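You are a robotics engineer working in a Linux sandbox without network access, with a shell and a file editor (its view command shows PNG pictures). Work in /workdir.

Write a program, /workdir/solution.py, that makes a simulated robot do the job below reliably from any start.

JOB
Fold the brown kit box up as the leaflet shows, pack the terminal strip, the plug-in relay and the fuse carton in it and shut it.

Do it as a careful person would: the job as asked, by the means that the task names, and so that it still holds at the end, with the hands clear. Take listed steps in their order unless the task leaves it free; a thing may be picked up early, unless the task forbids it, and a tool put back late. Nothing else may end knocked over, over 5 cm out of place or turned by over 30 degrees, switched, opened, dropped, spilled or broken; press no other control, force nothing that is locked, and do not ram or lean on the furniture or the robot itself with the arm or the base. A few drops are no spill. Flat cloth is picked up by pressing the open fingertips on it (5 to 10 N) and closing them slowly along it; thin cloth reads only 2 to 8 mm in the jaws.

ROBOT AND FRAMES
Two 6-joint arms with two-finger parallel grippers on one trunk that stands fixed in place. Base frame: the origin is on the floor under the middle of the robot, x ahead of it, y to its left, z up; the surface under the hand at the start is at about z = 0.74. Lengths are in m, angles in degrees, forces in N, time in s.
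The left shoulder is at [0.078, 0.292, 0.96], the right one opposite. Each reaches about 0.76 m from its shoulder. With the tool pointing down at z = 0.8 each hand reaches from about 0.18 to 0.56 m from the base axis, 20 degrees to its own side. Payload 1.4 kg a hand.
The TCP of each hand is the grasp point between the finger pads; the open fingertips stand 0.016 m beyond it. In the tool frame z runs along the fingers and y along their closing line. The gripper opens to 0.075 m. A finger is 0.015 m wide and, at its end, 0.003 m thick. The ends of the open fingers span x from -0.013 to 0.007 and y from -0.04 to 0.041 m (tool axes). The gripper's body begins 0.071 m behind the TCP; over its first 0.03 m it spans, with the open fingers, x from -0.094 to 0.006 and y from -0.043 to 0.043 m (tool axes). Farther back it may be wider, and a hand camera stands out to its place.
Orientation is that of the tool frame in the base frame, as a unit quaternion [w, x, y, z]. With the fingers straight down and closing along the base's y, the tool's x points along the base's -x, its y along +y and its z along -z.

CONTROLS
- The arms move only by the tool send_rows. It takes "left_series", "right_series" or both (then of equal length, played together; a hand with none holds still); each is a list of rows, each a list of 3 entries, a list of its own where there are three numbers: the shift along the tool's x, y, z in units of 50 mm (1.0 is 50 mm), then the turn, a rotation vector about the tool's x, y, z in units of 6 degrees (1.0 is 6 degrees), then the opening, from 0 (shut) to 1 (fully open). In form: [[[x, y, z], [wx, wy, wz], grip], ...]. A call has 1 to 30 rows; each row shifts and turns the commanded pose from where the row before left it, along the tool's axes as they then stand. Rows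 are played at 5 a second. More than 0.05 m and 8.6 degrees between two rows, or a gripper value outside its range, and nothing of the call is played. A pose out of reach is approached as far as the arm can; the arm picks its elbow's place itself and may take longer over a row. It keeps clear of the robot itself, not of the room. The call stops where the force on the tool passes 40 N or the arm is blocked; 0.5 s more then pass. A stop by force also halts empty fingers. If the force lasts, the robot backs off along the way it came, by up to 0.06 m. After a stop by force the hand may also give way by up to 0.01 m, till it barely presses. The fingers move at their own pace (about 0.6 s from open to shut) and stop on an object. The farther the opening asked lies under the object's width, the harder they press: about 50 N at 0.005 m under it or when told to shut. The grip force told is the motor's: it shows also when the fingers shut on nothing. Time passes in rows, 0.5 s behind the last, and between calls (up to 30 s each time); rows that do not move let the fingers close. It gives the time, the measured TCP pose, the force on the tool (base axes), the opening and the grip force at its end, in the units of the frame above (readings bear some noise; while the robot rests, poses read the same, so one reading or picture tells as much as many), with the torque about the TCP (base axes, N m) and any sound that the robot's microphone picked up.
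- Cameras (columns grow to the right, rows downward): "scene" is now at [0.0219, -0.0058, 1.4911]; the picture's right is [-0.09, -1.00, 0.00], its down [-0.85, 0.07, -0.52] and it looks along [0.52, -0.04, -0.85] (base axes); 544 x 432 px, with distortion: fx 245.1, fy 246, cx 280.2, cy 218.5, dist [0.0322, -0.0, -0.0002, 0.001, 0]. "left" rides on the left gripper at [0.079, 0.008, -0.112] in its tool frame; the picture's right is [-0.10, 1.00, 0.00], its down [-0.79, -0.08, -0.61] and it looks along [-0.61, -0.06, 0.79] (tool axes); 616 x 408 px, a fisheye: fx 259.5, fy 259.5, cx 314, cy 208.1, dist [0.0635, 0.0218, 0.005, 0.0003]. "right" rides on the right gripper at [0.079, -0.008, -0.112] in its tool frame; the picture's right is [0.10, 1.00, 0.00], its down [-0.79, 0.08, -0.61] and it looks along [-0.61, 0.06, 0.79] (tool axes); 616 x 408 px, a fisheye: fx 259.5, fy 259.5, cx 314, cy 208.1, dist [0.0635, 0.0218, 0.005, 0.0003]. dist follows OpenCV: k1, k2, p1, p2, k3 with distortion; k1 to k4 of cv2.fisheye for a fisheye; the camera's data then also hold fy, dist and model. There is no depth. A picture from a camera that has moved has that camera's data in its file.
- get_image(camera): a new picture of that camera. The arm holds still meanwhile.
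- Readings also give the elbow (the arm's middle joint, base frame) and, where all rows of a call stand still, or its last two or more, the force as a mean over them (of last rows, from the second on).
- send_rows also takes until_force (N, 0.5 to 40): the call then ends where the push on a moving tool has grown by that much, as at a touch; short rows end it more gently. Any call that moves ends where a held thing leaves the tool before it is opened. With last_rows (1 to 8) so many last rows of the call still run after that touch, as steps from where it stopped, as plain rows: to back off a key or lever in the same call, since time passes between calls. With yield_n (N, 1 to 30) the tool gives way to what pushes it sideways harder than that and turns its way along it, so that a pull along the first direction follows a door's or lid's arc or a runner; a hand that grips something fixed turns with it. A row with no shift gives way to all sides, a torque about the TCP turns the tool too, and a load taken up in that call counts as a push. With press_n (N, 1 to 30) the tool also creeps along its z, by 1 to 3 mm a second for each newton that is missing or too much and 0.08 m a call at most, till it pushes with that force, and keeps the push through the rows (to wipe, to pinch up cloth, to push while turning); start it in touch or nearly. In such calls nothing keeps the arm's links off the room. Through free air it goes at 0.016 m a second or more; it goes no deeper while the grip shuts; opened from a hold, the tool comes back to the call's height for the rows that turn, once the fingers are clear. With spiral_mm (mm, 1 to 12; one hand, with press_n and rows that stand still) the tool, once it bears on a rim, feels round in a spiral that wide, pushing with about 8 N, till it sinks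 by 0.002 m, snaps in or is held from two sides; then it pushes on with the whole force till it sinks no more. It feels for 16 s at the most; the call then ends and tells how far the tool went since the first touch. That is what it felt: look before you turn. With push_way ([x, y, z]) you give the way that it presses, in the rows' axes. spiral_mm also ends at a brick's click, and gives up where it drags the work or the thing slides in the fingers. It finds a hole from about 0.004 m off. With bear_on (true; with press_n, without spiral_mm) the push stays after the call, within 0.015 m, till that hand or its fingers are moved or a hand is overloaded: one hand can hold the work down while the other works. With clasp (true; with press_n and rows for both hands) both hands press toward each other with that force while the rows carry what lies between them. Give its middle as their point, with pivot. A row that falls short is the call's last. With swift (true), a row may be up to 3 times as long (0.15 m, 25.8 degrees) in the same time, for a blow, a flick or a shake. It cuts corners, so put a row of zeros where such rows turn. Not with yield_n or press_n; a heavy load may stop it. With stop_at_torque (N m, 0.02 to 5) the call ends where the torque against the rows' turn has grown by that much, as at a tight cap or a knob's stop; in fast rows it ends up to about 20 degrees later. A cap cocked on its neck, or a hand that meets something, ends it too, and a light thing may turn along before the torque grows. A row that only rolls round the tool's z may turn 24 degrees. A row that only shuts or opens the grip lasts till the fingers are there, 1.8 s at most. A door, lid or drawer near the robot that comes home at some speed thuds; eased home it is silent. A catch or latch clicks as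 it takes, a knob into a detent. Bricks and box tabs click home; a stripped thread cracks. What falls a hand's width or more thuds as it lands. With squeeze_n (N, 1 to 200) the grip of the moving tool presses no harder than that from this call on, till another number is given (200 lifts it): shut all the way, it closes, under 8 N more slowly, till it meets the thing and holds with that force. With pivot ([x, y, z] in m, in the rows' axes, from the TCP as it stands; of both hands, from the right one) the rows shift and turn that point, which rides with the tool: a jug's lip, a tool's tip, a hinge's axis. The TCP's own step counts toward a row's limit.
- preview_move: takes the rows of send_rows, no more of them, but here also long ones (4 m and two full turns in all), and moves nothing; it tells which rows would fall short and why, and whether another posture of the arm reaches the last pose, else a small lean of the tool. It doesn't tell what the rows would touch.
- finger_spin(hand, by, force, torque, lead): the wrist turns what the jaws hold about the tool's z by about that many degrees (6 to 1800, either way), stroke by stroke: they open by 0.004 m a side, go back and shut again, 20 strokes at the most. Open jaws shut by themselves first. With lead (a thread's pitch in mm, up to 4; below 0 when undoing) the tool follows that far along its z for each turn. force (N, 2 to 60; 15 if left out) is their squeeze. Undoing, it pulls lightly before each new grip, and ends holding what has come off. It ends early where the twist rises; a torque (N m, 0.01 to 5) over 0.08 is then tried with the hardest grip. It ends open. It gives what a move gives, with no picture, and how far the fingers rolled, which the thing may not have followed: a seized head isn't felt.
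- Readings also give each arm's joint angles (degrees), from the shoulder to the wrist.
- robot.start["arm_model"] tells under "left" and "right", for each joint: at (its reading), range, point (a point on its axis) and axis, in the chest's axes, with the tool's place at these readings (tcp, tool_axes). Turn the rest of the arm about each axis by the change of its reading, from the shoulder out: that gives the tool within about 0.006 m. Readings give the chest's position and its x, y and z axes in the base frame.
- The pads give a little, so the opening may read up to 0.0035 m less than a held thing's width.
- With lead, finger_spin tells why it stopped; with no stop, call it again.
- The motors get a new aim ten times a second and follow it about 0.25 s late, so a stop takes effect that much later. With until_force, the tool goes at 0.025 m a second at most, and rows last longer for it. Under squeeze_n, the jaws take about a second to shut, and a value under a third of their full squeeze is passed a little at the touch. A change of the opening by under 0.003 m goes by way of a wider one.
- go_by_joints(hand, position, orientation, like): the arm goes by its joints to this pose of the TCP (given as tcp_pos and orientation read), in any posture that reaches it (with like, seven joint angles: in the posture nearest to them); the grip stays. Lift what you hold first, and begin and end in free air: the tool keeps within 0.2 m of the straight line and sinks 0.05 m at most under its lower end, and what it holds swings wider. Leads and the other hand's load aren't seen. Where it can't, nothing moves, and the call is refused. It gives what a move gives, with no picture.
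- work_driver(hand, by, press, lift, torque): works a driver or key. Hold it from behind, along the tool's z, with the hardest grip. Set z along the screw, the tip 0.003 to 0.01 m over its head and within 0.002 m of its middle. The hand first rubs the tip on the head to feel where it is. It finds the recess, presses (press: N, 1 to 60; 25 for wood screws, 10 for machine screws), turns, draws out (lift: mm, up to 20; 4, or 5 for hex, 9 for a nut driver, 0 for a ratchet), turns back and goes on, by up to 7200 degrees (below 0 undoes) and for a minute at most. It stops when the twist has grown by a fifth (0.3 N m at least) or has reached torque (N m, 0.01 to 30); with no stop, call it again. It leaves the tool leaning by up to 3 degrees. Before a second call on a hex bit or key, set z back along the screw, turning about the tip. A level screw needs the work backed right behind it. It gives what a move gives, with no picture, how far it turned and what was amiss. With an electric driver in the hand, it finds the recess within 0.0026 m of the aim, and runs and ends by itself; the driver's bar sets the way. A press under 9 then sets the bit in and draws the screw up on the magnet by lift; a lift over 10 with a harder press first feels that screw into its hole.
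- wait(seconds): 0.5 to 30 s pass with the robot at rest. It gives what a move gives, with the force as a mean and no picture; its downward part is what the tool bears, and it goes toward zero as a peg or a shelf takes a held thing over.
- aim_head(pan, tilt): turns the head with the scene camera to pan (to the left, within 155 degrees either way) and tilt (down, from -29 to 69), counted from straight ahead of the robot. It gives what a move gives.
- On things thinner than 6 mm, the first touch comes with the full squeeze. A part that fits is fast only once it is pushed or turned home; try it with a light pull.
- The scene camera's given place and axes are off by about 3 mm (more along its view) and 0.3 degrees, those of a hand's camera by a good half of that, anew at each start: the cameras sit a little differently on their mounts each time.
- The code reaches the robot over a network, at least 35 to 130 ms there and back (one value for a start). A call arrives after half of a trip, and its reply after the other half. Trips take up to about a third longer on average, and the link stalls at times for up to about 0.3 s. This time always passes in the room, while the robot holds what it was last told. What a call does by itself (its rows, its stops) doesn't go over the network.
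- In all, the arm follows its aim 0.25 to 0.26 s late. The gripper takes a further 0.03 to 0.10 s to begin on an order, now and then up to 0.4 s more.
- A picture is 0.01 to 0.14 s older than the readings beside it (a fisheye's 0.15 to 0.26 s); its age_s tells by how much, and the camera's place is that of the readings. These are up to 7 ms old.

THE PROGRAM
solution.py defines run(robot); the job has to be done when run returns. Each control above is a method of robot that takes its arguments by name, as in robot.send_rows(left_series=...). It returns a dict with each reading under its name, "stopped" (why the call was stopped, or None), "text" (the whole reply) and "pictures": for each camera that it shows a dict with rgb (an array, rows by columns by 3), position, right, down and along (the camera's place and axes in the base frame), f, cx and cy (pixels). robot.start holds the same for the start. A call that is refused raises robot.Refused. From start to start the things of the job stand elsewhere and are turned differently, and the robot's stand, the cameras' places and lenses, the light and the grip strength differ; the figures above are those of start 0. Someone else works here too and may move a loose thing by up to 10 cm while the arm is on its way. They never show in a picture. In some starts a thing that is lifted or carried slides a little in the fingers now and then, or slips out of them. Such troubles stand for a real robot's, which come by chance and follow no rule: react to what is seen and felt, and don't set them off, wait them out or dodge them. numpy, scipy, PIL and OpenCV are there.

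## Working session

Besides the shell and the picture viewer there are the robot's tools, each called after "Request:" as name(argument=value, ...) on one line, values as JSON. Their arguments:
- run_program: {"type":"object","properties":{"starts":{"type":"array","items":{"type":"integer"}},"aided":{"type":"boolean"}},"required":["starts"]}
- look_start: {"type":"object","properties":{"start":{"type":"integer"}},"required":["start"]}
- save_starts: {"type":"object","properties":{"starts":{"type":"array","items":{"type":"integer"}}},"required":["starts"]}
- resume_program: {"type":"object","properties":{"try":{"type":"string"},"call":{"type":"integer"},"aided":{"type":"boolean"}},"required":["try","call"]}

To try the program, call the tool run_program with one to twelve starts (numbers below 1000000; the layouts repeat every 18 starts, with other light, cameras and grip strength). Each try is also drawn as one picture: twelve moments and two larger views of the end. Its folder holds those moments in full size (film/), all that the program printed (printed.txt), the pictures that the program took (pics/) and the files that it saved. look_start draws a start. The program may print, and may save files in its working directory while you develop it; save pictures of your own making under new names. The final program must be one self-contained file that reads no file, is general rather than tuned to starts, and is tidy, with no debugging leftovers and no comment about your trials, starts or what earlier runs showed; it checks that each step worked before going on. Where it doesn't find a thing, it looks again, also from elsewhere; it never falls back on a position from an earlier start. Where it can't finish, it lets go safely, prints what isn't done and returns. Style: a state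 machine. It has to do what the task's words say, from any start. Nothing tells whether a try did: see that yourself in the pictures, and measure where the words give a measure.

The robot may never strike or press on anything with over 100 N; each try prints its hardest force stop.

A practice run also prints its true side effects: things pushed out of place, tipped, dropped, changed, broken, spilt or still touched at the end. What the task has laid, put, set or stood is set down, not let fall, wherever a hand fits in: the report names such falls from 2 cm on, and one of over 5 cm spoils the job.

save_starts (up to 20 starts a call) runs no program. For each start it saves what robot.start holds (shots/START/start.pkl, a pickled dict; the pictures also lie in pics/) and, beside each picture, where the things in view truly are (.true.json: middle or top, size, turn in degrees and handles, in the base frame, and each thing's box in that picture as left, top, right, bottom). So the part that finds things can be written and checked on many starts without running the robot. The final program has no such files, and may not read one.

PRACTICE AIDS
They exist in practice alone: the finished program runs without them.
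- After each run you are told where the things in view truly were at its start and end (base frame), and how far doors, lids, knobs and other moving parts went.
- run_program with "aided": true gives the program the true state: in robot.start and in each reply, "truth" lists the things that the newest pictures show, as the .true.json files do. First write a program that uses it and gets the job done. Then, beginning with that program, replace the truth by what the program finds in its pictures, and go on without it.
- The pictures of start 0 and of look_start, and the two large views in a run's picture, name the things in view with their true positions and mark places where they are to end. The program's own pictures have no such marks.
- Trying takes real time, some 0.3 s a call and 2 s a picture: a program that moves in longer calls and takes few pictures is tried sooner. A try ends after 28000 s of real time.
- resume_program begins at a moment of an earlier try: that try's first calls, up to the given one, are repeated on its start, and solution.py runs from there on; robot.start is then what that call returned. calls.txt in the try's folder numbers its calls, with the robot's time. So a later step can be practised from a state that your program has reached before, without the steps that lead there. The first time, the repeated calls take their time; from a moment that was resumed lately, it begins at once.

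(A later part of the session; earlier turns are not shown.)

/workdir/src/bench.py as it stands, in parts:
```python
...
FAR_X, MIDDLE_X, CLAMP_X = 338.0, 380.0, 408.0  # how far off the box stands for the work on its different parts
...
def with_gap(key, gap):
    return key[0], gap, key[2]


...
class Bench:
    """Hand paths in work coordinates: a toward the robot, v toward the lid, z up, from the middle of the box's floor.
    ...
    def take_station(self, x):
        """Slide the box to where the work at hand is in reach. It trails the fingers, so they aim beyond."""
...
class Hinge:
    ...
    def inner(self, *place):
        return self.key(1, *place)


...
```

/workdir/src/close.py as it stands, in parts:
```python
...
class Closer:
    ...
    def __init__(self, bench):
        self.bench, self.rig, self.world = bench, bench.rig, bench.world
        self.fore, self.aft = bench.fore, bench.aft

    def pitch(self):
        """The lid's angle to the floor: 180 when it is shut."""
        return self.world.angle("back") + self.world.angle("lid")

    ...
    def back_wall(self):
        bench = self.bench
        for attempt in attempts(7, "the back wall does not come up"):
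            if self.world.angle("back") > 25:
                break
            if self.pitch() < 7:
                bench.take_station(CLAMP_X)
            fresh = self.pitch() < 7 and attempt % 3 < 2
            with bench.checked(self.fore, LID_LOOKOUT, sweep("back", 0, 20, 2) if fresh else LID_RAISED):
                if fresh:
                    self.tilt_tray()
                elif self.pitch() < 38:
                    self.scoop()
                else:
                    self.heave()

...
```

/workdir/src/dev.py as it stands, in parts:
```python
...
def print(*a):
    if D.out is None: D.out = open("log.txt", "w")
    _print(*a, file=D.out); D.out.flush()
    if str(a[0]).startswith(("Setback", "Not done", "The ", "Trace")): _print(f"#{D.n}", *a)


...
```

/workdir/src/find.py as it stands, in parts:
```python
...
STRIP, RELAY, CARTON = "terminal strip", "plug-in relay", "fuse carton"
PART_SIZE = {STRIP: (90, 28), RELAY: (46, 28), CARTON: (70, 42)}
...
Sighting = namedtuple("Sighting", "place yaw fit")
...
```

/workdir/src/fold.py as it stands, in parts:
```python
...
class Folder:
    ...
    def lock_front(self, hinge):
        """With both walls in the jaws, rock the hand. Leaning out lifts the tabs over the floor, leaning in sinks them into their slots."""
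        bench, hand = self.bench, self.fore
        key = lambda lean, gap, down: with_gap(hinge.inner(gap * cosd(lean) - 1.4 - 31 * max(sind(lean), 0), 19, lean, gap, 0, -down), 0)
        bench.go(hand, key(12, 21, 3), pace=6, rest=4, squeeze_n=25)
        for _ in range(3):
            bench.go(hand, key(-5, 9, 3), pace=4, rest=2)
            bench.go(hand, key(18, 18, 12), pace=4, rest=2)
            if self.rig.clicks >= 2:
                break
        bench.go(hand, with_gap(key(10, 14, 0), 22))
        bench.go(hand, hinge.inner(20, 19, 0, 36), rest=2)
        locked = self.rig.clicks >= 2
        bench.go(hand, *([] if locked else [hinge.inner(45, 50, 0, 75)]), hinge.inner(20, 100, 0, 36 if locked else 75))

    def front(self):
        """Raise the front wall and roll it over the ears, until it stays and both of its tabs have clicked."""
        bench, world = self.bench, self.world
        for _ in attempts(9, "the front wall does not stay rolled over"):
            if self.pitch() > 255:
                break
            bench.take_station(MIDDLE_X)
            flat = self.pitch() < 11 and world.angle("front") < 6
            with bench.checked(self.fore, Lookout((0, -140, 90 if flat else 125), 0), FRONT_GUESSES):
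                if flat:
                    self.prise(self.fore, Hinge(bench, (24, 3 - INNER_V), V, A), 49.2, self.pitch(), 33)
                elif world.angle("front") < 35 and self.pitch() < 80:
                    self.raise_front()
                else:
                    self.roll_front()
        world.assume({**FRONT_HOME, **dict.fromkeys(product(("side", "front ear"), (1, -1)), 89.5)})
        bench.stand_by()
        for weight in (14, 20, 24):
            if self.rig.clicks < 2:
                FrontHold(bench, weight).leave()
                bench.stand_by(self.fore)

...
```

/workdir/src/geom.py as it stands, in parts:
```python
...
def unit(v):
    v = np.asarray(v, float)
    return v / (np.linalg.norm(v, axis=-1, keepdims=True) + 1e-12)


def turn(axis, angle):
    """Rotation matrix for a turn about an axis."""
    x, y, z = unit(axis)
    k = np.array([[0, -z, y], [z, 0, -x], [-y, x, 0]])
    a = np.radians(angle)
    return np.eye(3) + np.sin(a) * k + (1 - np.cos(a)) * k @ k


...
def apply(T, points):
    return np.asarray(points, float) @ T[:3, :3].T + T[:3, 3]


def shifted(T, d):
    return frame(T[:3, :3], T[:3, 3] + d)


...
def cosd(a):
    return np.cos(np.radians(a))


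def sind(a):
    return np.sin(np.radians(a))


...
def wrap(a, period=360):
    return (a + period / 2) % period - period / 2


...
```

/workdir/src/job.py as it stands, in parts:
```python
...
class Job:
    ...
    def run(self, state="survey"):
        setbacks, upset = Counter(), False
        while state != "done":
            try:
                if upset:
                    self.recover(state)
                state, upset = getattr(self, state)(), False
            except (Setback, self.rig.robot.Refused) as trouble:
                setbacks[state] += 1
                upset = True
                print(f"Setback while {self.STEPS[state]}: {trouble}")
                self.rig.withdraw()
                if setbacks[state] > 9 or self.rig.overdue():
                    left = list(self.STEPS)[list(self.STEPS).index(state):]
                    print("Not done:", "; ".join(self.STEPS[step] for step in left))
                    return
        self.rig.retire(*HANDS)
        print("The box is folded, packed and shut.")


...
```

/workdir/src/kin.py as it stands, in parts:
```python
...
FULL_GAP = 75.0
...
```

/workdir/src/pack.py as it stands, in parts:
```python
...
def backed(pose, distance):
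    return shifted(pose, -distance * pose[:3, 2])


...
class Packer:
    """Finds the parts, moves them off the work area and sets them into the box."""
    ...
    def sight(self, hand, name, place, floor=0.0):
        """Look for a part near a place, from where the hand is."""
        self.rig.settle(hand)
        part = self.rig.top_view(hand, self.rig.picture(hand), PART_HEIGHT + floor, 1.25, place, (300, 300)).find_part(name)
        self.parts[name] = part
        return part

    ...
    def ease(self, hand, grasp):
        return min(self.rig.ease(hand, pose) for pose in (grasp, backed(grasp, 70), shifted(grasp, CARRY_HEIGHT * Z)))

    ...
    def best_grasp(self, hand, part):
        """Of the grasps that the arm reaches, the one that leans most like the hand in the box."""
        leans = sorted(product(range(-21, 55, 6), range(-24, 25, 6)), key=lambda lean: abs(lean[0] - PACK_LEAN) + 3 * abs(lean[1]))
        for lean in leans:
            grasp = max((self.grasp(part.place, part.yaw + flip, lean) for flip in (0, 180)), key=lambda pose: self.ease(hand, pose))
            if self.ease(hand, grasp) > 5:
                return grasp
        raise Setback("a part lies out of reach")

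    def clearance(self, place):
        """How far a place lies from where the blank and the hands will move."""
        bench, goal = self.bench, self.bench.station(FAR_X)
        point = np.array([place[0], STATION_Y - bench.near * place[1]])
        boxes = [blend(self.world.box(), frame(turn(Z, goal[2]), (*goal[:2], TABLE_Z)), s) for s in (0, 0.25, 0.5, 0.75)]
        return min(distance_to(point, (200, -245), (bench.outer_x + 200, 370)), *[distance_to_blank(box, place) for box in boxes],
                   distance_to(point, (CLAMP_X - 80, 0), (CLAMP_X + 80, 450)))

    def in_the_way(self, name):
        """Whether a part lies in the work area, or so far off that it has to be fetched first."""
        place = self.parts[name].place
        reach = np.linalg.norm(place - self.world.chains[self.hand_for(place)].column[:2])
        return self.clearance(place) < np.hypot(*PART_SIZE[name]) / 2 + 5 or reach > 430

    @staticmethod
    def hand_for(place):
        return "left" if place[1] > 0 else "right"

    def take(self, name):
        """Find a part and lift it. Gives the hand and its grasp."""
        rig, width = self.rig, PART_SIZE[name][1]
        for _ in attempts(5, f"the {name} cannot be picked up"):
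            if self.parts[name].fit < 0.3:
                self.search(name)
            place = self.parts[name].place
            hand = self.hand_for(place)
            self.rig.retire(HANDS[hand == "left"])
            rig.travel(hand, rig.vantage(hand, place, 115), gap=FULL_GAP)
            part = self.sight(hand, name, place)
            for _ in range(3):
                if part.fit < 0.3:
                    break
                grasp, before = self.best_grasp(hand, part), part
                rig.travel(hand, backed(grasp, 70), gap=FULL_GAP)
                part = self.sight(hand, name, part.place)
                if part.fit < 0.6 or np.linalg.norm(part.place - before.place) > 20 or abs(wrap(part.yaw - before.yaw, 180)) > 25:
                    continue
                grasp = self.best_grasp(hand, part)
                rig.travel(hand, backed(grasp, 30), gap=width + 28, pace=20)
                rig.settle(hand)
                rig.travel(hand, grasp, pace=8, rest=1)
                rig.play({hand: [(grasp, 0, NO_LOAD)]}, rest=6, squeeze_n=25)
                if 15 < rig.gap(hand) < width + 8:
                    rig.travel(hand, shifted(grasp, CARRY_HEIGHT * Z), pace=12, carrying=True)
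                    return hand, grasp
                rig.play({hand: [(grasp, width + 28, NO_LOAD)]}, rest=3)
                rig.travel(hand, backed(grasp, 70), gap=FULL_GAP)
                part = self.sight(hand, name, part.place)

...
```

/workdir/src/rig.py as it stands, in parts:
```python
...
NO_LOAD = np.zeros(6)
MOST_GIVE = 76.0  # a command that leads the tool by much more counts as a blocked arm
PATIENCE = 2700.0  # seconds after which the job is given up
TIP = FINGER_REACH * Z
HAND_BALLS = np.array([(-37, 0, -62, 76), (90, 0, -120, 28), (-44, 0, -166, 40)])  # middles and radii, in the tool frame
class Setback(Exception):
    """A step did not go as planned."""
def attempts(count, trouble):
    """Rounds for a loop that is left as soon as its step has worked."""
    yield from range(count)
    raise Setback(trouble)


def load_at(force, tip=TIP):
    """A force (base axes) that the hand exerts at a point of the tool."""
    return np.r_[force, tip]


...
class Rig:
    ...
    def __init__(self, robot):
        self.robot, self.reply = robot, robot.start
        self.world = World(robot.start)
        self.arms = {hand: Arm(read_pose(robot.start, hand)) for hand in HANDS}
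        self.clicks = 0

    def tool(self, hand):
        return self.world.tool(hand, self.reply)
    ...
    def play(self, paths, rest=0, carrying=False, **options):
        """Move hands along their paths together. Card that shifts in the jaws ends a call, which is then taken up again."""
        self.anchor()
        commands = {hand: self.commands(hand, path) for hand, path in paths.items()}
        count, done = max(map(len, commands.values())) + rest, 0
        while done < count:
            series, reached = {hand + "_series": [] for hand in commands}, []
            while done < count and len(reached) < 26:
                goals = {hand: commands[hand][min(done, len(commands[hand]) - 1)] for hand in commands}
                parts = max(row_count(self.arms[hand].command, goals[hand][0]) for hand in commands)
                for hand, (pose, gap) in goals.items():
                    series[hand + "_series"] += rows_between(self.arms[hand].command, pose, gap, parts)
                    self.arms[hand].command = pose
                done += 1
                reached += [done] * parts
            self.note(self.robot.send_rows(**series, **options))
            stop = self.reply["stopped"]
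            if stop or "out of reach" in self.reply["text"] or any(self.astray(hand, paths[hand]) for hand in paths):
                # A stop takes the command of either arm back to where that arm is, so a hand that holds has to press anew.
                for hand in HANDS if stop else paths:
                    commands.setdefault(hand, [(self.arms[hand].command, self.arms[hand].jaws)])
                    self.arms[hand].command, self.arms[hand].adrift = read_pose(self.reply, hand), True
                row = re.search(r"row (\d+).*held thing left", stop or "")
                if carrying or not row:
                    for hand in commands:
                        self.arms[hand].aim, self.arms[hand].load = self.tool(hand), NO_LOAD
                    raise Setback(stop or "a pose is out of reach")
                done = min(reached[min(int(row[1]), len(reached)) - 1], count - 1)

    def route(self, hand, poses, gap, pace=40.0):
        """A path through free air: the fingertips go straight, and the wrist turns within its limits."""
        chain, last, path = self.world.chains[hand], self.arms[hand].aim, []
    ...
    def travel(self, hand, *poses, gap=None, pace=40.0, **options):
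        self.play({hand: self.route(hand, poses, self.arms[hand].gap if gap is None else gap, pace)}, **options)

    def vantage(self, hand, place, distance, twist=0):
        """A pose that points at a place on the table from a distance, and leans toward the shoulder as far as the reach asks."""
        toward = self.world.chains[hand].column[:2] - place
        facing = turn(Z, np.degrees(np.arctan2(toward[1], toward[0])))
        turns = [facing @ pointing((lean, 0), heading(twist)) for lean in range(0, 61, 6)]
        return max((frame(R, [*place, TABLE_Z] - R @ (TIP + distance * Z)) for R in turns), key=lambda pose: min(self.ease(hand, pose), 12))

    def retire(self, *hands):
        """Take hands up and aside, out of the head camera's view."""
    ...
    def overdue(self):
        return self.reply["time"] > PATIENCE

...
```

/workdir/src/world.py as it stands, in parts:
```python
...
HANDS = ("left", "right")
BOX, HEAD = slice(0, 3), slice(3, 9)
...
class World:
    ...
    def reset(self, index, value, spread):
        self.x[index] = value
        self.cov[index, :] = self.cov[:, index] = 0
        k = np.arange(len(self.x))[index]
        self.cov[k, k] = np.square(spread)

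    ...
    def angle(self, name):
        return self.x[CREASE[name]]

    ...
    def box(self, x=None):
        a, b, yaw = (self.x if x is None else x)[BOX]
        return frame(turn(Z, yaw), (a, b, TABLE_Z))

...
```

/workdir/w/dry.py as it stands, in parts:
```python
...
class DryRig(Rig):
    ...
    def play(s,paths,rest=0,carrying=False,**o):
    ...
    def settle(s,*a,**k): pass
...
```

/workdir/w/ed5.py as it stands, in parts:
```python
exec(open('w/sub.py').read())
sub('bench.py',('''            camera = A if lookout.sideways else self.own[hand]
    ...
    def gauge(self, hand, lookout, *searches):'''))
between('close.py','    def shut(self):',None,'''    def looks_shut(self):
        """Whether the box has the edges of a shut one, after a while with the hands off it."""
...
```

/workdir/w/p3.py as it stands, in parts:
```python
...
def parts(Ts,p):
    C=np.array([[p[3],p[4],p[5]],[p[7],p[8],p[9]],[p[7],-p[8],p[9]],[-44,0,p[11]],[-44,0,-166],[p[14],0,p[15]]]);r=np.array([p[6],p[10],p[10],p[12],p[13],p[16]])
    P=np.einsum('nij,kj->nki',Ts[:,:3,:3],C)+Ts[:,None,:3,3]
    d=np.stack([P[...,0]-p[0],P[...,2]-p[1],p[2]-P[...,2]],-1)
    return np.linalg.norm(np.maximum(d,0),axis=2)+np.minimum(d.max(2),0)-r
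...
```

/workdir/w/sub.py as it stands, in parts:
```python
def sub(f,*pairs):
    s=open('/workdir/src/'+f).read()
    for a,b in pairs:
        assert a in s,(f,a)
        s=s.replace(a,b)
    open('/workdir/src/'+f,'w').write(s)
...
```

```bash
cd /workdir; for d in runs/06[89]_* runs/07*; do echo "$d $(grep -a -i 'measure\|gauge' $d/log.txt | grep -a 'inner' | head -4 | cut -c1-110 | tr '\n' '|' | sed 's/  */ /g' | cut -c1-300)"; done | head -60; grep -a -c 'held thing left' runs/072*/log.txt; cat w/t2.py | head -40
```

```text
runs/068_start18  #647 p96 gauge l 0.47 box 392,38,-179 err [-9.8 0. -2.3] front 50(-1) top 17(+4) inner 6(-2) s- 82(+6)!! f| #688 p100 gauge l 0.40 box 392,38,-179 err [-3.8 17. 0.2] front 53(-1) top 34(+19)!! inner 69(-19)!! s- 88| #735 p105 gauge l 0.92 box 397,74,179 err [-5.8 -4.3 -0.8] top 18(+14)!! inner 74(-
runs/068_start20  #510 p75 gauge l 0.92 box 379,54,-180 err [-3.3 -1. -0.4] top 15(-4) inner -2(+3)| #546 p79 gauge l 0.86 box 378,54,-180 err [-3. -3.2 -0.2] front 52(-2) top 16(+3) inner 5(-0)| #582 p83 gauge l 0.75 box 378,54,-180 err [-1.9 0.9 -0.2] front 90(+3) top 79(-7)!! inner 100(-7)!! fe+ 90(| #848 p124 ga
runs/068_start21  #669 p105 gauge l 0.76 box 406,26,-176 err [-7.5 0.3 -0.8] top 10(+2) inner 2(-2) fe- 78(+9)!!| #726 p112 gauge l 0.53 box 382,49,-179 err [-9.9 2.2 -0.7] front 52(-3) top 14(+7)!! inner 5(-1) be+ 94(+5)| #763 p116 gauge l 0.27 box 381,48,-179 err [-5.1 15.8 -1.9] front 52(-4) top 53(-33)!! inner 5
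runs/068_start23  #959 p145 gauge l 0.88 box 396,14,-178 err [-9.2 12.5 2.8] inner 4(-4)| #982 p148 gauge l 0.87 box 395,-8,-178 err [-7.9 12.1 3.1] inner 5(-5)| #1022 p154 gauge l 0.89 box 388,15,-177 err [-8.9 13. 3.1] top 7(+6)!! inner 9(-9)!!| #1083 p161 gauge l 0.92 box 379,27,180 err [-10.9 14.9 2. ] front 31(
runs/068_start24  #731 p112 gauge l 0.86 box 375,47,-179 err [2.8 4.6 0.4] front 52(-1) top 13(+3) inner 5(-0) s- 86(+3) fe- 8| #768 p116 gauge l 0.49 box 375,47,-179 err [ 3.8 27.7 0.9] top 53(-2) inner 50(+14)!! s- 89(-0)| #820 p123 gauge l 0.94 box 375,41,180 err [2.8 5.1 0.6] top 49(+1) inner 57(-5)| #855 p127 g
runs/068_start25  #494 p73 gauge l 0.85 box 363,51,180 err [ 8.8 3.2 -0.3] front 52(-1) top 18(+1) inner 1(+4)| #532 p77 gauge l 0.35 box 364,51,180 err [ 9. 24. 0.6] top 53(-3) inner 58(+6)!!| #580 p84 gauge l 1.00 box 375,38,179 err [7.8 2.9 0.7] front 13(+20)!! top 30(-15)!! inner 79(-71)!!| #612 p89 gauge l 0.77
runs/068_start27  #518 p78 gauge l 0.76 box 368,45,179 err [9.3 6. 1. ] top 17(-6)!! inner -1(+6)!! fe- 74(+13)!!| #556 p82 gauge l 0.78 box 368,27,178 err [9. 8.1 0.9] front 23(+4) top 28(-12)!! inner 1(+5)!! s- 85(+3) fe| #596 p86 gauge l 0.69 box 368,20,178 err [10. 7.7 1. ] front 44(+4) top 28(-10)!! inner 1(+3)
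runs/068_start28  #537 p79 gauge l 0.75 box 375,47,-179 err [ 3.5 -7.2 -2.1] top 13(+6)!! inner 4(-8)!! fe- 77(+10)!!| #569 p83 gauge l 0.70 box 372,37,-179 err [ 2.3 -4.5 -1.9] front 32(+4) top 18(-5) inner 8(+1) s- 86(+3) fe-| #609 p87 gauge l 0.62 box 369,38,-179 err [ 4.4 -5.2 -1.1] front 90(+5)!! top 76(+8)!! i
runs/068_start29  #798 p127 gauge l 0.70 box 389,41,179 err [-9.8 4.2 -0.3] front 42(+2) top 21(-5) inner 5(+2) fe- 87(-1)| #809 p129 gauge l 0.89 box 389,41,179 err [-9.4 4.1 -0.4] top 21(-4) inner 5(+3)| #848 p133 gauge l 0.33 box 389,42,179 err [-7.9 16.1 -1.3] front 51(+4) top 54(+3) inner 56(-6)!!| #888 p137 ga
runs/068_start30  #489 p77 gauge l 0.66 box 399,33,-175 err [-10.5 -4.2 -1.6] front 52(-3) top 14(+4) inner 4(+0) s- 82(+3) | #523 p81 gauge l 0.66 box 399,33,-175 err [-8.9 -6.3 -0.8] front 90(+3) top 75(-1) inner 104(-11)!! fe+ 90(-|
runs/068_start32  #603 p90 gauge l 0.64 box 369,21,179 err [ 3. 4.9 -0.9] front 30(+4) top 23(-8)!! inner 4(+3) s- 84(+5) fe| #657 p97 gauge l 0.57 box 378,48,179 err [ 1.2 3.6 -1.4] front 52(-0) top 23(-3) inner 4(+3) s- 84(+5) fe- | #694 p101 gauge l 0.44 box 379,48,179 err [ 5.7 14.7 -1.2] top 54(-1) inner 48(+16
runs/068_start35  #752 p107 gauge r 0.70 box 368,-31,1 err [ -1.7 -10.7 -0.9] front 26(+5) top 20(-6)!! inner 9(-2) fe+ 87(-0| #844 p118 gauge r 0.60 box 381,-32,2 err [ -1.7 -10.5 -1.2] front 47(+3) inner 8(-5)!! be+ 84(-11)!!| #882 p122 gauge r 0.48 box 381,-33,2 err [ 0.2 -11.3 -1.3] front 90(+2) top 79(-2) inner
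runs/069_start25 
runs/070_start18  #465 p73 gauge l 0.88 box 382,54,179 err [-7.5 -3.4 -0.9] top 15(+2) inner 1(-6)!!| #528 p81 gauge l 0.55 box 382,54,179 err [-3.8 -1.2 -1. ] front 90(+3) top 80(-5) inner 99(-0) s+ 89(-3) fe+|
runs/070_start19  #498 p82 gauge l 0.91 box 377,48,179 err [-4.8 2.7 -0.1] front 52(-3) top 13(+5) inner 4(+0)| #533 p86 gauge l 0.66 box 378,48,179 err [-0.8 5.7 -0.3] front 90(+2) top 80(-4) inner 100(-0) s+ 89(-3) fe|
runs/070_start21  #515 p86 gauge l 0.82 box 384,52,176 err [-7.2 -0.9 -1. ] top 13(-2) inner 2(-2)| #549 p90 gauge l 0.67 box 384,51,176 err [-5.6 -0.7 -0.5] front 52(-1) top 15(+2) inner 4(-1)| #583 p94 gauge l 0.65 box 384,51,175 err [-3.9 2.3 0.3] front 90(+2) top 80(-6)!! inner 99(-6)!! fe+ 90(-3|
runs/070_start22  #434 p73 gauge r 0.86 box 373,-50,0 err [4.6 1.4 0.2] front 52(-1) top 14(+4) inner 4(-3)| #467 p77 gauge r 0.62 box 373,-50,0 err [ 6.8 -0.7 -0. ] front 90(+2) top 81(-6)!! inner 98(-4) s+ 89(-4) fe|
runs/070_start24  #339 p59 gauge l 0.85 box 367,50,178 err [4.7 3.2 1. ] top 5(+3) inner 4(-5)| #356 p62 gauge l 0.90 box 367,48,178 err [5.2 1.5 1.5] top 6(+5) inner 8(-8)!!| #389 p66 gauge l 0.87 box 367,48,178 err [4.4 2.4 0.9] front 52(-2) top 8(+11)!! inner 12(-8)!!| #421 p70 gauge l 0.67 box 367,49,178 err [7.
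runs/070_start26  #442 p73 gauge l 0.53 box 386,50,180 err [-10. 3.5 0.6] front 52(-0) top 14(+3) inner 5(-4)| #476 p77 gauge l 0.33 box 386,51,180 err [-9.2 7.3 0.6] front 90(+1) top 80(-8)!! inner 99(+0) s+ 89(-3) f|
runs/070_start29  #521 p86 gauge l 0.84 box 377,40,179 err [-10.4 4.2 -0.3] front 52(-2) top 14(+4) inner 4(-0) be+ 94(-4)| #554 p90 gauge l 0.36 box 377,39,179 err [-7.2 29.9 -0.2] top 56(-6)!! inner 56(+9)!! be+ 94(-4)| #584 p94 gauge l 0.77 box 378,40,179 err [-10.4 6.1 -0.4] front 52(+4) top 56(-15)!! inner 56(+
runs/070_start30  #459 p79 gauge l 0.85 box 396,55,180 err [-8.7 -5.5 -1.7] front 52(-1) inner 4(-1) be+ 94(-5)| #493 p83 gauge l 0.68 box 396,54,180 err [-6.9 -1.6 -1.5] front 90(+0) top 81(-1) inner 98(+3) fe+ 90(-3) be|
runs/070_start31  #469 p73 gauge l 0.80 box 358,56,178 err [12.7 -6.8 -1. ] front 52(+0) top 16(+2) inner 5(-2)| #501 p77 gauge l 0.78 box 358,55,178 err [14.6 -5.2 -1.2] front 90(+3) top 80(-7)!! inner 99(-0) s+ 89(-1) f| #920 p138 gauge l 0.80 box 415,60,178 err [ 15.7 -36.6 -1.2] top 84(-4) inner 96(+3) lid 94(-1
runs/070_start33  #510 p81 gauge l 0.78 box 376,48,-179 err [-2.6 -1.2 -0.9] front 52(+0) inner 5(-1) be+ 94(-4)| #539 p85 gauge l 0.78 box 376,48,-179 err [-0.5 1.4 -1.2] front 90(+2) top 80(-5)!! inner 99(-5) fe+ 90(-3)|
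runs/070_start34  #765 p124 gauge l 0.90 box 404,17,178 err [-17.6 19.3 2.1] top 4(+3) inner 3(-4)| #785 p127 gauge l 0.63 box 405,14,179 err [-16.6 24.9 1.2] top 4(+8)!! inner 4(-4) fe- 78(+9)!!| #819 p131 gauge l 0.60 box 405,14,179 err [-18.6 21.5 -0.1] front 50(-3) top 10(+9)!! inner 9(-5) s- 83(+5| #851 p135 ga
runs/070_start35  #513 p77 gauge r 0.63 box 387,-48,2 err [-1.8 -9.3 -1.8] front 52(-1) top 16(+3) inner 3(-2)| #542 p81 gauge r 0.59 box 387,-48,2 err [ -0.8 -13.5 -2. ] front 90(+1) top 82(-10)!! inner 97(+1) fe+ 90(-|
runs/071_start36  #426 p70 gauge l 0.68 box 381,54,179 err [-8.5 -1.5 -0.6] top 4(+5) inner 7(-7)!!| #443 p73 gauge l 0.75 box 381,53,179 err [-7.6 -2.2 -0.3] top 5(+12)!! inner 14(-14)!!| #471 p77 gauge l 0.77 box 382,52,179 err [-8.5 -1.9 -0.7] front 50(-0) top 6(+13)!! inner 18(-14)!!| #510 p81 gauge l 0.67 box 3
runs/071_start37  #519 p80 gauge l 0.70 box 381,29,177 err [-5.5 5.1 -0.2] front 0(+3) top 14(+0) inner 2(-2) be+ 94(-5)!!| #549 p84 gauge l 0.67 box 381,29,177 err [-6.3 4.8 0.4] front 52(+0) top 12(+6)!! inner 9(-7)!! s+ 90(+1) | #586 p88 gauge l 0.59 box 381,28,177 err [-5. 6.5 0.6] front 90(+2) top 80(-4) inner 
runs/071_start38  #446 p74 gauge l 0.87 box 376,52,180 err [-5.4 1.2 -0.6] top 13(+0) inner 2(-2)| #474 p78 gauge l 0.78 box 375,51,180 err [-3.9 0.5 -0.6] front 52(-1) top 14(+6)!! inner 6(-3)| #509 p82 gauge l 0.75 box 375,51,180 err [-2.3 2.2 -0.7] front 89(+3) top 82(-7)!! inner 97(+2) fe+ 90(-3) |
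runs/071_start40  #417 p66 gauge r 0.95 box 367,-56,0 err [3.9 0.7 0.3] top 5(+4) inner 4(-4)| #431 p69 gauge r 0.86 box 367,-56,0 err [ 3.9 0.2 -0.1] top 6(+12)!! inner 9(-9)!!| #468 p73 gauge r 0.80 box 367,-55,0 err [ 3.3 -0.7 -0. ] front 52(-0) top 9(+9)!! inner 14(-8)!!| #504 p77 gauge r 0.76 box 367,-54,0 err 
runs/071_start41  #470 p75 gauge l 0.73 box 385,47,178 err [-7.4 10.1 1.9] front 49(-0) top 17(+2) inner 7(-2) be+ 94(+5)!!| #504 p79 gauge l 0.62 box 386,47,177 err [-5.1 12. 2.7] front 90(+4) top 80(-3) inner 99(-0) s+ 89(-4) fe+|
runs/071_start43  #402 p67 gauge l 0.90 box 368,48,180 err [8.9 4.5 0.3] front 52(-4) top 12(+6)!! inner 5(-1)| #438 p71 gauge l 0.69 box 368,48,180 err [13.2 6.2 0.1] front 90(+2) top 80(-3) inner 100(-8)!! s+ 89(-3) |
runs/071_start45  #416 p66 gauge l 0.91 box 372,52,179 err [11. 5.4 0.7] top 4(+8)!! inner 8(-8)!!| #452 p70 gauge l 0.88 box 373,52,179 err [11. 5.8 0.7] front 52(-0) top 6(+9)!! inner 12(-8)!!| #487 p74 gauge l 0.68 box 373,54,179 err [13.7 7.3 0.4] front 90(+2) top 80(-4) inner 99(-6)!! s+ 89(-2) f| #750 p117 gau
runs/071_start46  #401 p67 gauge l 0.87 box 372,60,180 err [ 3.4 -9.1 -1.8] top 9(+6)!! inner 2(-4)| #431 p71 gauge l 0.82 box 372,60,180 err [ 3.2 -9.9 -1.8] front 52(-1) top 12(+7)!! inner 7(-6)!!| #468 p75 gauge l 0.74 box 372,60,180 err [ 3.7 -8.5 -2. ] front 90(+3) top 80(-8)!! inner 98(+0) fe+ 90(-3) | #794 p1
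runs/071_start48 
runs/071_start50  #496 p76 gauge l 0.83 box 372,51,178 err [ 2.3 -0.2 -0.6] top 9(+2) inner 2(-2)| #529 p80 gauge l 0.80 box 372,50,178 err [ 1.8 -0.8 -0.7] front 52(-1) top 11(+8)!! inner 6(-6)!!| #566 p84 gauge l 0.64 box 372,49,178 err [ 3.8 1.5 -0.6] front 90(+1) top 81(-4) inner 98(-5)!! fe+ 90(-3) |
runs/071_start52  #552 p88 gauge l 0.90 box 390,38,180 err [-18.8 15.4 1.1] front 50(-2) top 16(+3) inner 6(+1) fe+ 89(-4)| #589 p92 gauge l 0.64 box 390,38,180 err [-18.1 19.2 1.4] front 90(+2) top 80(-4) inner 99(-4) fe+ 90(-5)|
runs/071_start53  #534 p83 gauge r 0.76 box 379,-42,1 err [ -2.8 -12.5 -1.8] front 46(-1) top 17(+2) inner 4(+0)| #566 p87 gauge r 0.47 box 379,-43,1 err [ -1.8 -14.2 -2. ] front 90(+2) top 80(-5) inner 98(-4) fe+ 90(-3) |
runs/072_start55  #426 p67 gauge l 0.85 box [371.2 52.8 178.8] front 48 top 22 inner 4| #460 p71 gauge l 0.78 box [374.4 55.9 178.8] front 92 top 72 inner 97|
runs/072_start56  #459 p77 gauge l 0.71 box [376.5 52.5 180. ] front 50 top 20 inner 4| #491 p81 gauge l 0.72 box [378.3 54.8 179.9] front 91 top 78 inner 92 be- 94|
runs/072_start57  #583 p93 gauge l 0.62 box [383. 53.1 176.2] front 92 top 74 inner 99|
runs/072_start58  #421 p69 gauge r 0.94 box [369.9 -57.2 2.9] front 2 top 16 inner -4| #454 p73 gauge r 0.86 box [370. -58.5 2.8] front 51 inner 3| #488 p77 gauge r 0.57 box [372.3 -59.5 3.1] front 92 top 74 inner 92|
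runs/072_start60  #412 p72 gauge l 0.68 box [378. 54.4 179. ] front 52 top 19 inner 4| #452 p76 gauge l 0.60 box [382. 55.3 178.5] front 93 top 76 inner 99|
runs/072_start61  #456 p70 gauge l 0.85 box [379.1 51. 179.4] front 49 top 21 inner 4| #494 p74 gauge l 0.69 box [381.1 52.3 179. ] front 92 top 74 inner 94|
runs/072_start62  #498 p86 gauge l 0.73 box [375.5 58.7 176.8] front 52 top 20 inner 2| #532 p90 gauge l 0.56 box [376.3 60.9 176.7] front 92 top 74 inner 99|
runs/072_start63 
runs/072_start65  #483 p73 gauge l 0.71 box [374.4 50.8 178.9] front 50 top 20 inner 3| #522 p77 gauge l 0.60 box [376.6 52.5 178.9] front 92 top 75 inner 99|
runs/072_start66  #462 p74 gauge l 0.89 box [376.4 51.2 175.9] top 13 inner 0| #493 p78 gauge l 0.77 box [377.3 49.7 175.9] front 50 top 20 inner 3| #527 p82 gauge l 0.77 box [380.5 51.5 175.6] front 93 top 76 inner 102 be- 89|
runs/072_start67  #525 p83 gauge l 0.77 box [371.7 31.5 179.4] front 38 top 17 inner 6 be- 92| #561 p87 gauge l 0.38 box [372.5 31.7 179. ] front 52 top 51 inner 48| #633 p95 gauge l 0.71 box [374.7 29.7 178.7] top 31 inner 72| #877 p125 gauge l 0.78 box [380. 28.7 177.3] inner 68|
runs/072_start69  #495 p80 gauge l 0.80 box [369.6 51.9 179.1] front 52 top 15 inner 4| #536 p84 gauge l 0.60 box [370.1 53.4 178.7] front 92 top 75 inner 92|
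runs/072_start55/log.txt:0
runs/072_start56/log.txt:0
runs/072_start57/log.txt:0
runs/072_start58/log.txt:2
runs/072_start60/log.txt:0
runs/072_start61/log.txt:2
runs/072_start62/log.txt:0
runs/072_start63/log.txt:0
runs/072_start65/log.txt:1
runs/072_start66/log.txt:4
runs/072_start67/log.txt:30
runs/072_start69/log.txt:1
# dry run of the fallback paths
src=open('/workdir/w/dry.py').read(); exec(src[:src.index('for s in eval')])
st=pickle.load(open('/workdir/shots/0/start.pkl','rb'))
rig=DryRig(st); w=rig.world; w.reset(BOX,[412,50,180],1)
b=Bench(rig,type('T',(),dict(near_edge=250))); c=Closer(b); w.assume(dict(back=14,lid=28,flap=55)); b.stand_by()
c.heave(); b.stand_by(); w.assume(dict(back=43,lid=5))
for place,yaw in (((255,40),90),((262,-150),80),((420,60),70),((400,-30),0)):
    p=Packer(b,{CARTON:Sighting(np.array(place,float),yaw,1)}); rig.retire(*HANDS); rig.tag='pack'; p.parts[CARTON]=Sighting(np.array(place,float),yaw,1)
    h,g=p.take(CARTON); print(place,h,round(g[2,2],3),p.is_packed(CARTON)); p.insert(h,CARTON,43); rig.report(); rig.worst={}
```

```bash
cd /workdir; python3 w/calls.py 072_start63 20 75 q | cut -c1-200 | grep -a -v 'settle' | head -40; grep -n "def pointing" -A8 src/geom.py; grep -n "PART_SIZE =" -B1 -A2 src/*.py; cat w/dry.py | head -60
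```

```text
#21 travel<survey r [-0,153,108] off[-0,3,-2] g75/0 F[-3,1,-0] q[10,38,80,66,91,36] dq[-0.2,0.2,0.1,-0.4,0.3,-0.3] c[-0.3,-0.6,0.5,-0.5,0.5,0.4]   
#24 retire<survey r [259,214,233] off[2,2,-2] g75/0 F[-1,1,2] q[-26,-17,115,74,90,0] dq[-0.8,0.1,0.5,-0.6,-0.1,-0.6] c[-0.3,-0.6,0.5,0.5,-0.4,-0.4]   
#25 travel<take l [-214,-166,118] off[1,1,3] g75/0 F[4,-3,-1] q[17,46,63,71,88,-1] dq[0.2,-0.1,-0.5,0.6,-0.1,0.3] c[0.3,0.6,-0.5,0.5,-0.5,-0.4]   
#32 travel<take l [-207,-178,73] off[0,-2,-1] g75/0 F[-2,2,0] q[17,31,99,37,94,20] dq[-0.1,-0.1,0.2,-0.0,-0.1,-0.4] c[0.2,-0.9,0.7,-0.5,0.3,0.4]   
#38 travel<take l [-215,-172,36] off[-0,-0,1] g56/0 F[2,-0,1] q[16,37,98,32,94,23] dq[-0.0,-0.1,-0.2,0.4,0.2,0.4] c[-0.2,0.5,-0.5,-0.4,0.3,0.6]   
#40 travel<take l [-222,-168,6] off[1,0,0] g56/0 F[2,-1,0] q[16,42,98,27,94,22] dq[0.0,-0.4,0.6,-0.5,-0.2,0.1] c[-0.2,0.5,-0.4,-0.6,-0.4,-0.3]   
#41 take<clear l [-223,-169,6] off[-1,-0,1] g27/23 F[1,-2,1] q[16,42,98,27,94,22] dq[-0.1,-0.1,0.1,-0.1,-0.0,-0.1] c[-0.2,0.5,-0.4,0.2,0.2,-0.3]   
#42 travel<take l [-222,-169,38] off[1,-1,-3] g27/23 F[-1,1,-2] q[16,38,96,33,94,22] dq[-0.0,0.2,0.4,-0.5,-0.1,-0.4] c[0.4,-0.8,-0.4,0.2,0.2,-0.3]   
#43 travel<carry l [-251,-349,41] off[-0,1,0] g27/24 F[-4,1,-1] q[-9,24,119,23,88,-1] dq[0.3,0.1,-0.2,0.1,0.3,0.3] c[-0.2,-0.8,0.6,-0.6,-0.4,-0.3]   
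#45 travel<set_dow l [-250,-352,11] off[1,-2,-0] g27/23 F[-1,1,1] q[-10,28,121,17,88,-2] dq[-0.3,-0.0,0.1,0.1,-0.1,-0.4] c[-0.3,0.5,0.7,-0.7,-0.5,-0.5]   
#50 set_dow<park l [-249,-351,6] off[1,-1,0] g27/23 F[-1,-1,5] q[-10,29,122,15,88,-1] dq[-0.2,-0.3,0.4,-0.1,-0.1,0.0] c[-0.1,0.8,1.2,-0.6,0.3,0.2]   
#51 set_dow<park l [-248,-351,5] off[3,-1,-1] g45/0 F[2,-1,0] q[-9,29,121,16,88,-1] dq[0.1,0.0,0.2,0.3,0.0,-0.0] c[0.3,0.4,-0.3,0.2,0.2,0.3]   
#52 travel<set_dow l [-242,-354,34] off[2,-1,-1] g45/0 F[-2,-0,-1] q[-10,23,122,21,88,-1] dq[-0.1,-0.2,0.4,-0.2,-0.0,-0.0] c[0.3,-1.0,0.9,0.2,0.2,0.3]   
#53 travel<set_dow l [-231,-357,83] off[-0,0,0] g55/0 F[0,-1,-1] q[-9,14,121,30,88,-1] dq[0.1,-0.1,0.1,-0.2,0.1,0.1] c[0.3,-1.0,-0.3,0.2,0.2,0.3]   
#56 travel<take l [-267,-89,113] off[1,-0,4] g75/0 F[3,-4,-0] q[18,50,58,55,88,-1] dq[0.1,-0.3,-0.3,0.6,0.2,0.4] c[0.3,0.4,-0.3,0.2,-0.4,-0.2]   
#63 travel<take l [-282,-65,73] off[2,-4,-5] g75/0 F[2,-2,-0] q[20,58,52,64,105,103] dq[-0.1,-0.1,1.3,-0.5,-0.2,-0.4] c[0.2,0.4,0.5,0.1,0.2,0.2]   
#68 travel<take l [-325,-29,82] off[1,2,1] g75/0 F[-0,1,0] q[20,58,54,48,106,101] dq[0.0,-0.0,-0.1,-0.2,-0.4,-0.1] c[-0.1,0.5,0.1,-0.5,0.4,-0.3]   
#75 travel<take l [-353,-38,47] off[-0,2,2] g56/0 F[-3,5,0] q[17,62,54,38,80,-79] dq[0.2,0.2,-0.8,0.3,0.3,0.3] c[-0.1,-1.0,0.1,-0.4,-0.3,-0.2]   
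72:def pointing(lean, camera):
73-    """The tool's rotation when the hand leans by angles toward x and y and has its camera on the given side."""
74-    z = -unit([*np.tan(np.radians(lean)), 1])
75-    y = unit(np.cross(z, [*camera, 0]))
76-    return np.c_[np.cross(y, z), y, z]
77-
78-
79-def read_pose(reply, hand):
80-    w, x, y, z = reply[hand + "_orientation"]
src/find.py-4-STRIP, RELAY, CARTON = "terminal strip", "plug-in relay", "fuse carton"
src/find.py:5:PART_SIZE = {STRIP: (90, 28), RELAY: (46, 28), CARTON: (70, 42)}
src/find.py-6-COLOURED_SIZE = {STRIP: (90, 28), RELAY: (35, 28), CARTON: (70, 42)}
src/find.py-7-Sighting = namedtuple("Sighting", "place yaw fit")
# dry run of the whole job against a stand-in robot: joint room, hand clearance, trunk clearance
import sys,pickle,glob,json
exec(''.join(open(f'/workdir/src/{n}.py').read() for n in 'head geom kin model camera track0 world find rig bench fold pack close job'.split()))
from scipy.spatial import ConvexHull,cKDTree
np.set_printoptions(suppress=True, linewidth=200, precision=1)
src=open('/workdir/w/tools.py').read(); exec(src[src.index('def cloud'):src.index('def draw')])
class DryRig(Rig):
    def __init__(s,st):
        s.world=World(st); s.arms={h:Arm(read_pose(st,h)) for h in HANDS}; s.worst={}; s.tag=''; s.clicks=0; s.held=None; s.reply={'stopped':None}; s.rows=0
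    def mark(s,k,v,info):
        k=(s.tag,k)
        if k not in s.worst or v<s.worst[k][0]: s.worst[k]=(v,info)
    def joints(s,h): return s.world.chains[h].solve(s.arms[h].aim)[0]
    def play(s,paths,rest=0,carrying=False,**o):
        C={h:s.commands(h,p) for h,p in paths.items()}; n=max(map(len,paths.values())); s.rows+=n+rest+3
        for i in range(n):
            for h,p in paths.items():
                a=s.arms[h]; a.aim,a.gap,a.load=p[min(i,len(p)-1)]; a.command=C[h][min(i,len(p)-1)][0]
                ch=s.world.chains[h]; q,r=ch.solve(a.aim); at=apply(inverse(s.world.box())@a.aim,TIP); q2,r2=ch.solve(a.command)
                s.mark('room '+h[0],min(r,r2+2,q[2]-35),(np.round(at),np.round(q)))
                b=apply(a.command,HAND_BALLS[:,:3]); s.mark('body '+h[0],(np.hypot(np.maximum(b[:,0]-150,0),np.maximum(b[:,2]-880,0))-HAND_BALLS[:,3]).min(),np.round(at))
            if i%2==0 or i==n-1:
                L,R=s.arms['left'],s.arms['right']; gl,gr=round(L.gap/15)*15,round(R.gap/15)*15
                if np.linalg.norm(L.aim[:3,3]-R.aim[:3,3])<420: s.mark('hands',min(between(L.aim,gl,R.aim,gr),between(L.command,gl,R.command,gr)),np.round(at))
        if o.get('squeeze_n')==25: s.clicks+=2
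    def settle(s,*a,**k): pass
    def wait(s,t): s.rows+=5*t
    def tool(s,h): return s.arms[h].aim
    def gap(s,h): return s.arms[h].gap or (28 if s.tag.startswith(('take','park','insert')) else 0)
    def report(s):
        for (t,k),(v,i) in s.worst.items():
            if v<{'r':4,'b':8,"h":62}[k[0]]: print('  ',t,k,round(v),i)
NEXT={}
def gauge(b,hand,lookout,*searches):
    if lookout:
        camera = A if lookout.sideways else b.own[hand]
        b.rig.travel(hand, b.key(lookout.tip, lookout.lean * b.own[hand], camera)[0], gap=0)
    t=b.rig.tag.split()[0]
    for g in searches[:1]:
      for n in g[0]:
        a=b.world.angle(n); k=n if isinstance(n,str) else n[0]
        v={'prise':14 if a<5 else 25,'stroke':93 if k=='wing' else 88,'ear':92,'raise_front':50 if k=='front' else 20,'roll_front':FRONT_HOME.get(k),'tilt_tray':14,'scoop':43*(k=='back'),'swing_over':51,'tuck':90,'press_flush':92}.get(t)
        if t=='prise' and k in FRONT_CREASES: v=14*(k=='top')
        if t=='clamp': v=52 if k=='flap' else 70 if n[1]*b.near>0 else 93 if k=='wing' else 88
        b.world.expect(n,v)
Bench.gauge=gauge; Bench.look=Bench.find_again=lambda *a,**k:1
def tagged(cls,n):
    f=getattr(cls,n)
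    def g(self,*a,**k):
        self.rig.tag=n+' '+' '.join(str(x) for x in a if isinstance(x,(str,int)))+f' x{self.world.x[0]:.0f}'; return f(self,*a,**k)
    setattr(cls,n,g)
for c,ns in ((Folder,"prise clamp stroke ears ear raise_front roll_front"),(Bench,"shift"),(Packer,"take park insert"),(Closer,"tilt_tray scoop heave swing_over poise tuck press_flush")):
    for n in ns.split(): tagged(c,n)
def sight(p,hand,name,place,floor=0):
    if p.rig.tag.startswith(('park','insert')):
        T=p.rig.arms[hand].aim; p.parts[name]=Sighting(np.array(place),np.degrees(np.arctan2(T[1,0],T[0,0])),1)
        if p.rig.tag.startswith('park'): print('   parked',name,np.round(place))
    return p.parts[name]
Packer.sight=sight
for s in eval(sys.argv[1]):
```

```bash
cd /workdir; cat > w/e14.py <<'EOF'
exec(open('w/sub.py').read())
sub('rig.py',
('PATIENCE = 2700.0  # seconds after which the job is given up','PATIENCE = 900.0  # seconds after which a step is given up'),
('''        self.clicks = 0

''','''        self.clicks, self.step_began = 0, 0.0

'''),
('''        return self.reply["time"] > PATIENCE''','''        return self.reply["time"] > self.step_began + PATIENCE'''),
('''Card that shifts in the jaws ends a call, which is then taken up again."""''','''Card that shifts in the jaws ends a call, which is then taken up again.
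        If that goes on at the end of the paths, the moving hands stay where they are."""'''),
('''        count, done = max(map(len, commands.values())) + rest, 0
        while done < count:''','''        count, done, snags = max(map(len, commands.values())) + rest, 0, 0
        while done < count and commands and snags < 5:'''),
('''                done = min(reached[min(int(row[1]), len(reached)) - 1], count - 1)
''','''                done = min(reached[min(int(row[1]), len(reached)) - 1], count - 1)
                snags += done == count - 1
                commands = {hand: keys for hand, keys in commands.items() if snags < 3 or hand not in paths}
'''))
sub('job.py',
('''                state, upset = getattr(self, state)(), False
''','''                state, upset = getattr(self, state)(), False
                self.rig.step_began = self.rig.reply["time"]
'''))
sub('close.py',
('''            if self.pitch() < 7:
                bench.take_station(CLAMP_X)
            fresh = self.pitch() < 7 and attempt % 3 < 2
''','''            flat = self.pitch() < (4 if attempt else 7)
            if flat:
                bench.take_station(CLAMP_X)
            fresh = flat and attempt % 3 < 2
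'''))
sub('fold.py',
('''        self.fore, self.aft = bench.fore, bench.aft

    def prise''','''        self.fore, self.aft = bench.fore, bench.aft
        self.sways = cycle((0, -1.5, 1.5))

    def prise'''),
('''leaning in sinks them into their slots."""
        bench, hand = self.bench, self.fore
        key = lambda lean, gap, down: with_gap(hinge.inner(gap * cosd(lean) - 1.4 - 31 * max(sind(lean), 0), 19, lean, gap, 0, -down), 0)
''','''leaning in sinks them into their slots.
        When this has to be done again, the hand also sways the walls out or in."""
        bench, hand, sway = self.bench, self.fore, next(self.sways)
        key = lambda lean, gap, down: with_gap(hinge.inner(gap * cosd(lean) - 1.4 - 31 * max(sind(lean), 0), 19, lean, gap, sway * down / 12, -down), 0)
'''),
('''        for _ in attempts(9, "the front wall does not stay rolled over"):''','''        for attempt in attempts(9, "the front wall does not stay rolled over"):'''),
('''elif world.angle("front") < 35 and self.pitch() < 80:''','''elif world.angle("front") < min(44, 50 - 2 * attempt) and self.pitch() < 80:'''))
sub('pack.py',
('''the one that leans most like the hand in the box."""''','''the one that leans most like the hand in the box, or None."""'''),
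('''                return grasp
        raise Setback("a part lies out of reach")
''','''                return grasp
        return None
'''),
('''        reach = np.linalg.norm(place - self.world.chains[self.hand_for(place)].column[:2])
        return self.clearance(place) < np.hypot(*PART_SIZE[name]) / 2 + 5 or reach > 430
''','''        return self.clearance(place) < np.hypot(*PART_SIZE[name]) / 2 + 5 or self.reach(place) > 430
'''),
('''        return "left" if place[1] > 0 else "right"

''','''        return "left" if place[1] > 0 else "right"

    def reach(self, place):
        return np.linalg.norm(place - self.world.chains[self.hand_for(place)].column[:2])

    def draw_in(self, hand, name):
        """Hook the shut fingers over the edge of a part that is hard to reach, and draw it toward an easier place."""
        rig, part = self.rig, self.parts[name]
        way = unit(np.array([330, 300 * self.world.chains[hand].side]) - part.place)
        behind = part.place - way * (6 + 0.5 / (abs(way @ turn(Z, part.yaw)[:2, :2]) / PART_SIZE[name]).max())
        pose = max((rig.vantage(hand, behind, 0, twist) for twist in (90, -90)), key=lambda pose: rig.ease(hand, pose))
        at = lambda drawn, z: shifted(pose, [*(drawn * way), z])
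        rig.travel(hand, at(60, 110), at(0, 42), gap=0)
        rig.settle(hand)
        rig.play({hand: [(at(0, z), 0, NO_LOAD) for z in (34, 28, 22)]
                  + [(at(drawn, 17), 0, load_at(np.r_[2 * way, -3])) for drawn in range(0, 81, 8)]}, rest=1)
        rig.travel(hand, at(80, 24), at(80, 80), pace=15)
        self.parts[name] = part._replace(place=part.place + 70 * way)

'''),
('''        for _ in attempts(5, f"the {name} cannot be picked up"):''','''        for attempt in attempts(6, f"the {name} cannot be picked up"):'''),
('''            part = self.sight(hand, name, place)
            for _ in range(3):
                if part.fit < 0.3:
                    break
                grasp, before = self.best_grasp(hand, part), part
                rig.travel(hand, backed(grasp, 70), gap=FULL_GAP)
                part = self.sight(hand, name, part.place)
                if part.fit < 0.6 or np.linalg.norm(part.place - before.place) > 20 or abs(wrap(part.yaw - before.yaw, 180)) > 25:
                    continue
                grasp = self.best_grasp(hand, part)
''','''            part = self.sight(hand, name, place)
            for _ in range(3):
                if part.fit < 0.3:
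                    break
                grasp, before = self.best_grasp(hand, part), part
                if grasp is None or self.reach(part.place) > max(570 - 25 * attempt, 480):
                    self.draw_in(hand, name)
                    break
                rig.travel(hand, backed(grasp, 70), gap=FULL_GAP)
                part = self.sight(hand, name, part.place)
                if part.fit < 0.6 or np.linalg.norm(part.place - before.place) > 20 or abs(wrap(part.yaw - before.yaw, 180)) > 25:
                    continue
                grasp = self.best_grasp(hand, part)
                if grasp is None:
                    continue
'''))
EOF
python3 w/e14.py; cat src/head.py; grep -n "overdue\|PATIENCE" src/*.py
cat > w/t3.py <<'EOF'
src=open('/workdir/w/dry.py').read(); exec(src[:src.index('for s in eval')])
import glob,json
st=pickle.load(open('/workdir/shots/0/start.pkl','rb'))
rig=DryRig(st); w=rig.world; w.reset(BOX,[412,50,180],1)
b=Bench(rig,type('T',(),dict(near_edge=250)))
p=Packer(b,{})
R=[]
for f in sorted(glob.glob('shots/*/pics/*scene*.true.json')):
    t=json.load(open(f)); t=t if isinstance(t,list) else t.get('things',t)
    for o in (t if isinstance(t,list) else t.values()):
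        try:
            if any(k in o['name'] for k in ('terminal strip','relay','fuse carton')):
                m=o.get('middle') or o.get('top'); R.append((round(p.reach(np.array(m[:2])*1000)),f.split('/')[1],o['name']))
        except Exception as e: pass
print(sorted(R)[-10:],len(R))
for place,yaw in (((663,121),80),((690,30),0),((680,-20),90),((650,-300),45),((600,560),45),((190,10),0)):
    p.parts[STRIP]=Sighting(np.array(place,float),yaw,1); h=p.hand_for(place); rig.retire(*HANDS); rig.worst={}
    rig.travel(h,rig.vantage(h,np.array(place,float),115)); p.draw_in(h,STRIP); a=rig.arms[h].aim
    print(place,round(p.reach(np.array(place))),h,'lean',round(np.degrees(np.arccos(-a[2,2]))),'cam z',round(apply(a,HAND_BALLS[1,:3])[2]-740-80),{k[1]:round(v[0]) for k,v in rig.worst.items()},np.round(p.parts[STRIP].place),round(p.reach(p.parts[STRIP].place)),p.best_grasp(h,p.parts[STRIP]) is not None)
EOF
timeout 200 python3 w/t3.py
```

```text
"""Fold the kit box, pack the three parts in it and shut it.

The job is a state machine (class Job). Below it lie the skills (Folder, Packer, Closer), the paths and poses at the
box (Bench), the arm control (Rig) and the estimate of the box, the arms and the cameras (World).
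All lengths are in mm, angles in degrees and forces in N.
"""
import re
from collections import Counter, namedtuple
from contextlib import contextmanager, suppress
from itertools import product

import cv2
import numpy as np
from scipy.ndimage import gaussian_filter, label, map_coordinates
from scipy.spatial.transform import Rotation

src/job.py:108:                if setbacks[state] > 9 or self.rig.overdue():
src/rig.py:6:PATIENCE = 900.0  # seconds after which a step is given up
src/rig.py:213:    def overdue(self):
src/rig.py:214:        return self.reply["time"] > self.step_began + PATIENCE
src/rig.py:218:        if self.overdue():
[] 0
(663, 121) 629 left lean 36 cam z 110 {'room l': 19, 'body l': 161} [601. 154.] 561 True
(690, 30) 686 left lean 54 cam z 80 {'room l': 12, 'body l': 161} [634.  72.] 618 True
(680, -20) 680 right lean 54 cam z 80 {'room r': 16, 'body r': 160} [625. -64.] 613 True
(650, -300) 590 right lean 24 cam z 124 {'room r': 10, 'body r': 169} [ 580. -300.] 520 True
(600, 560) 599 left lean 36 cam z 110 {'room l': 17, 'body l': 166} [550. 511.] 533 True
(190, 10) 318 left lean 0 cam z 136 {'room l': 16, 'body l': -28} [220.  73.] 278 True
```

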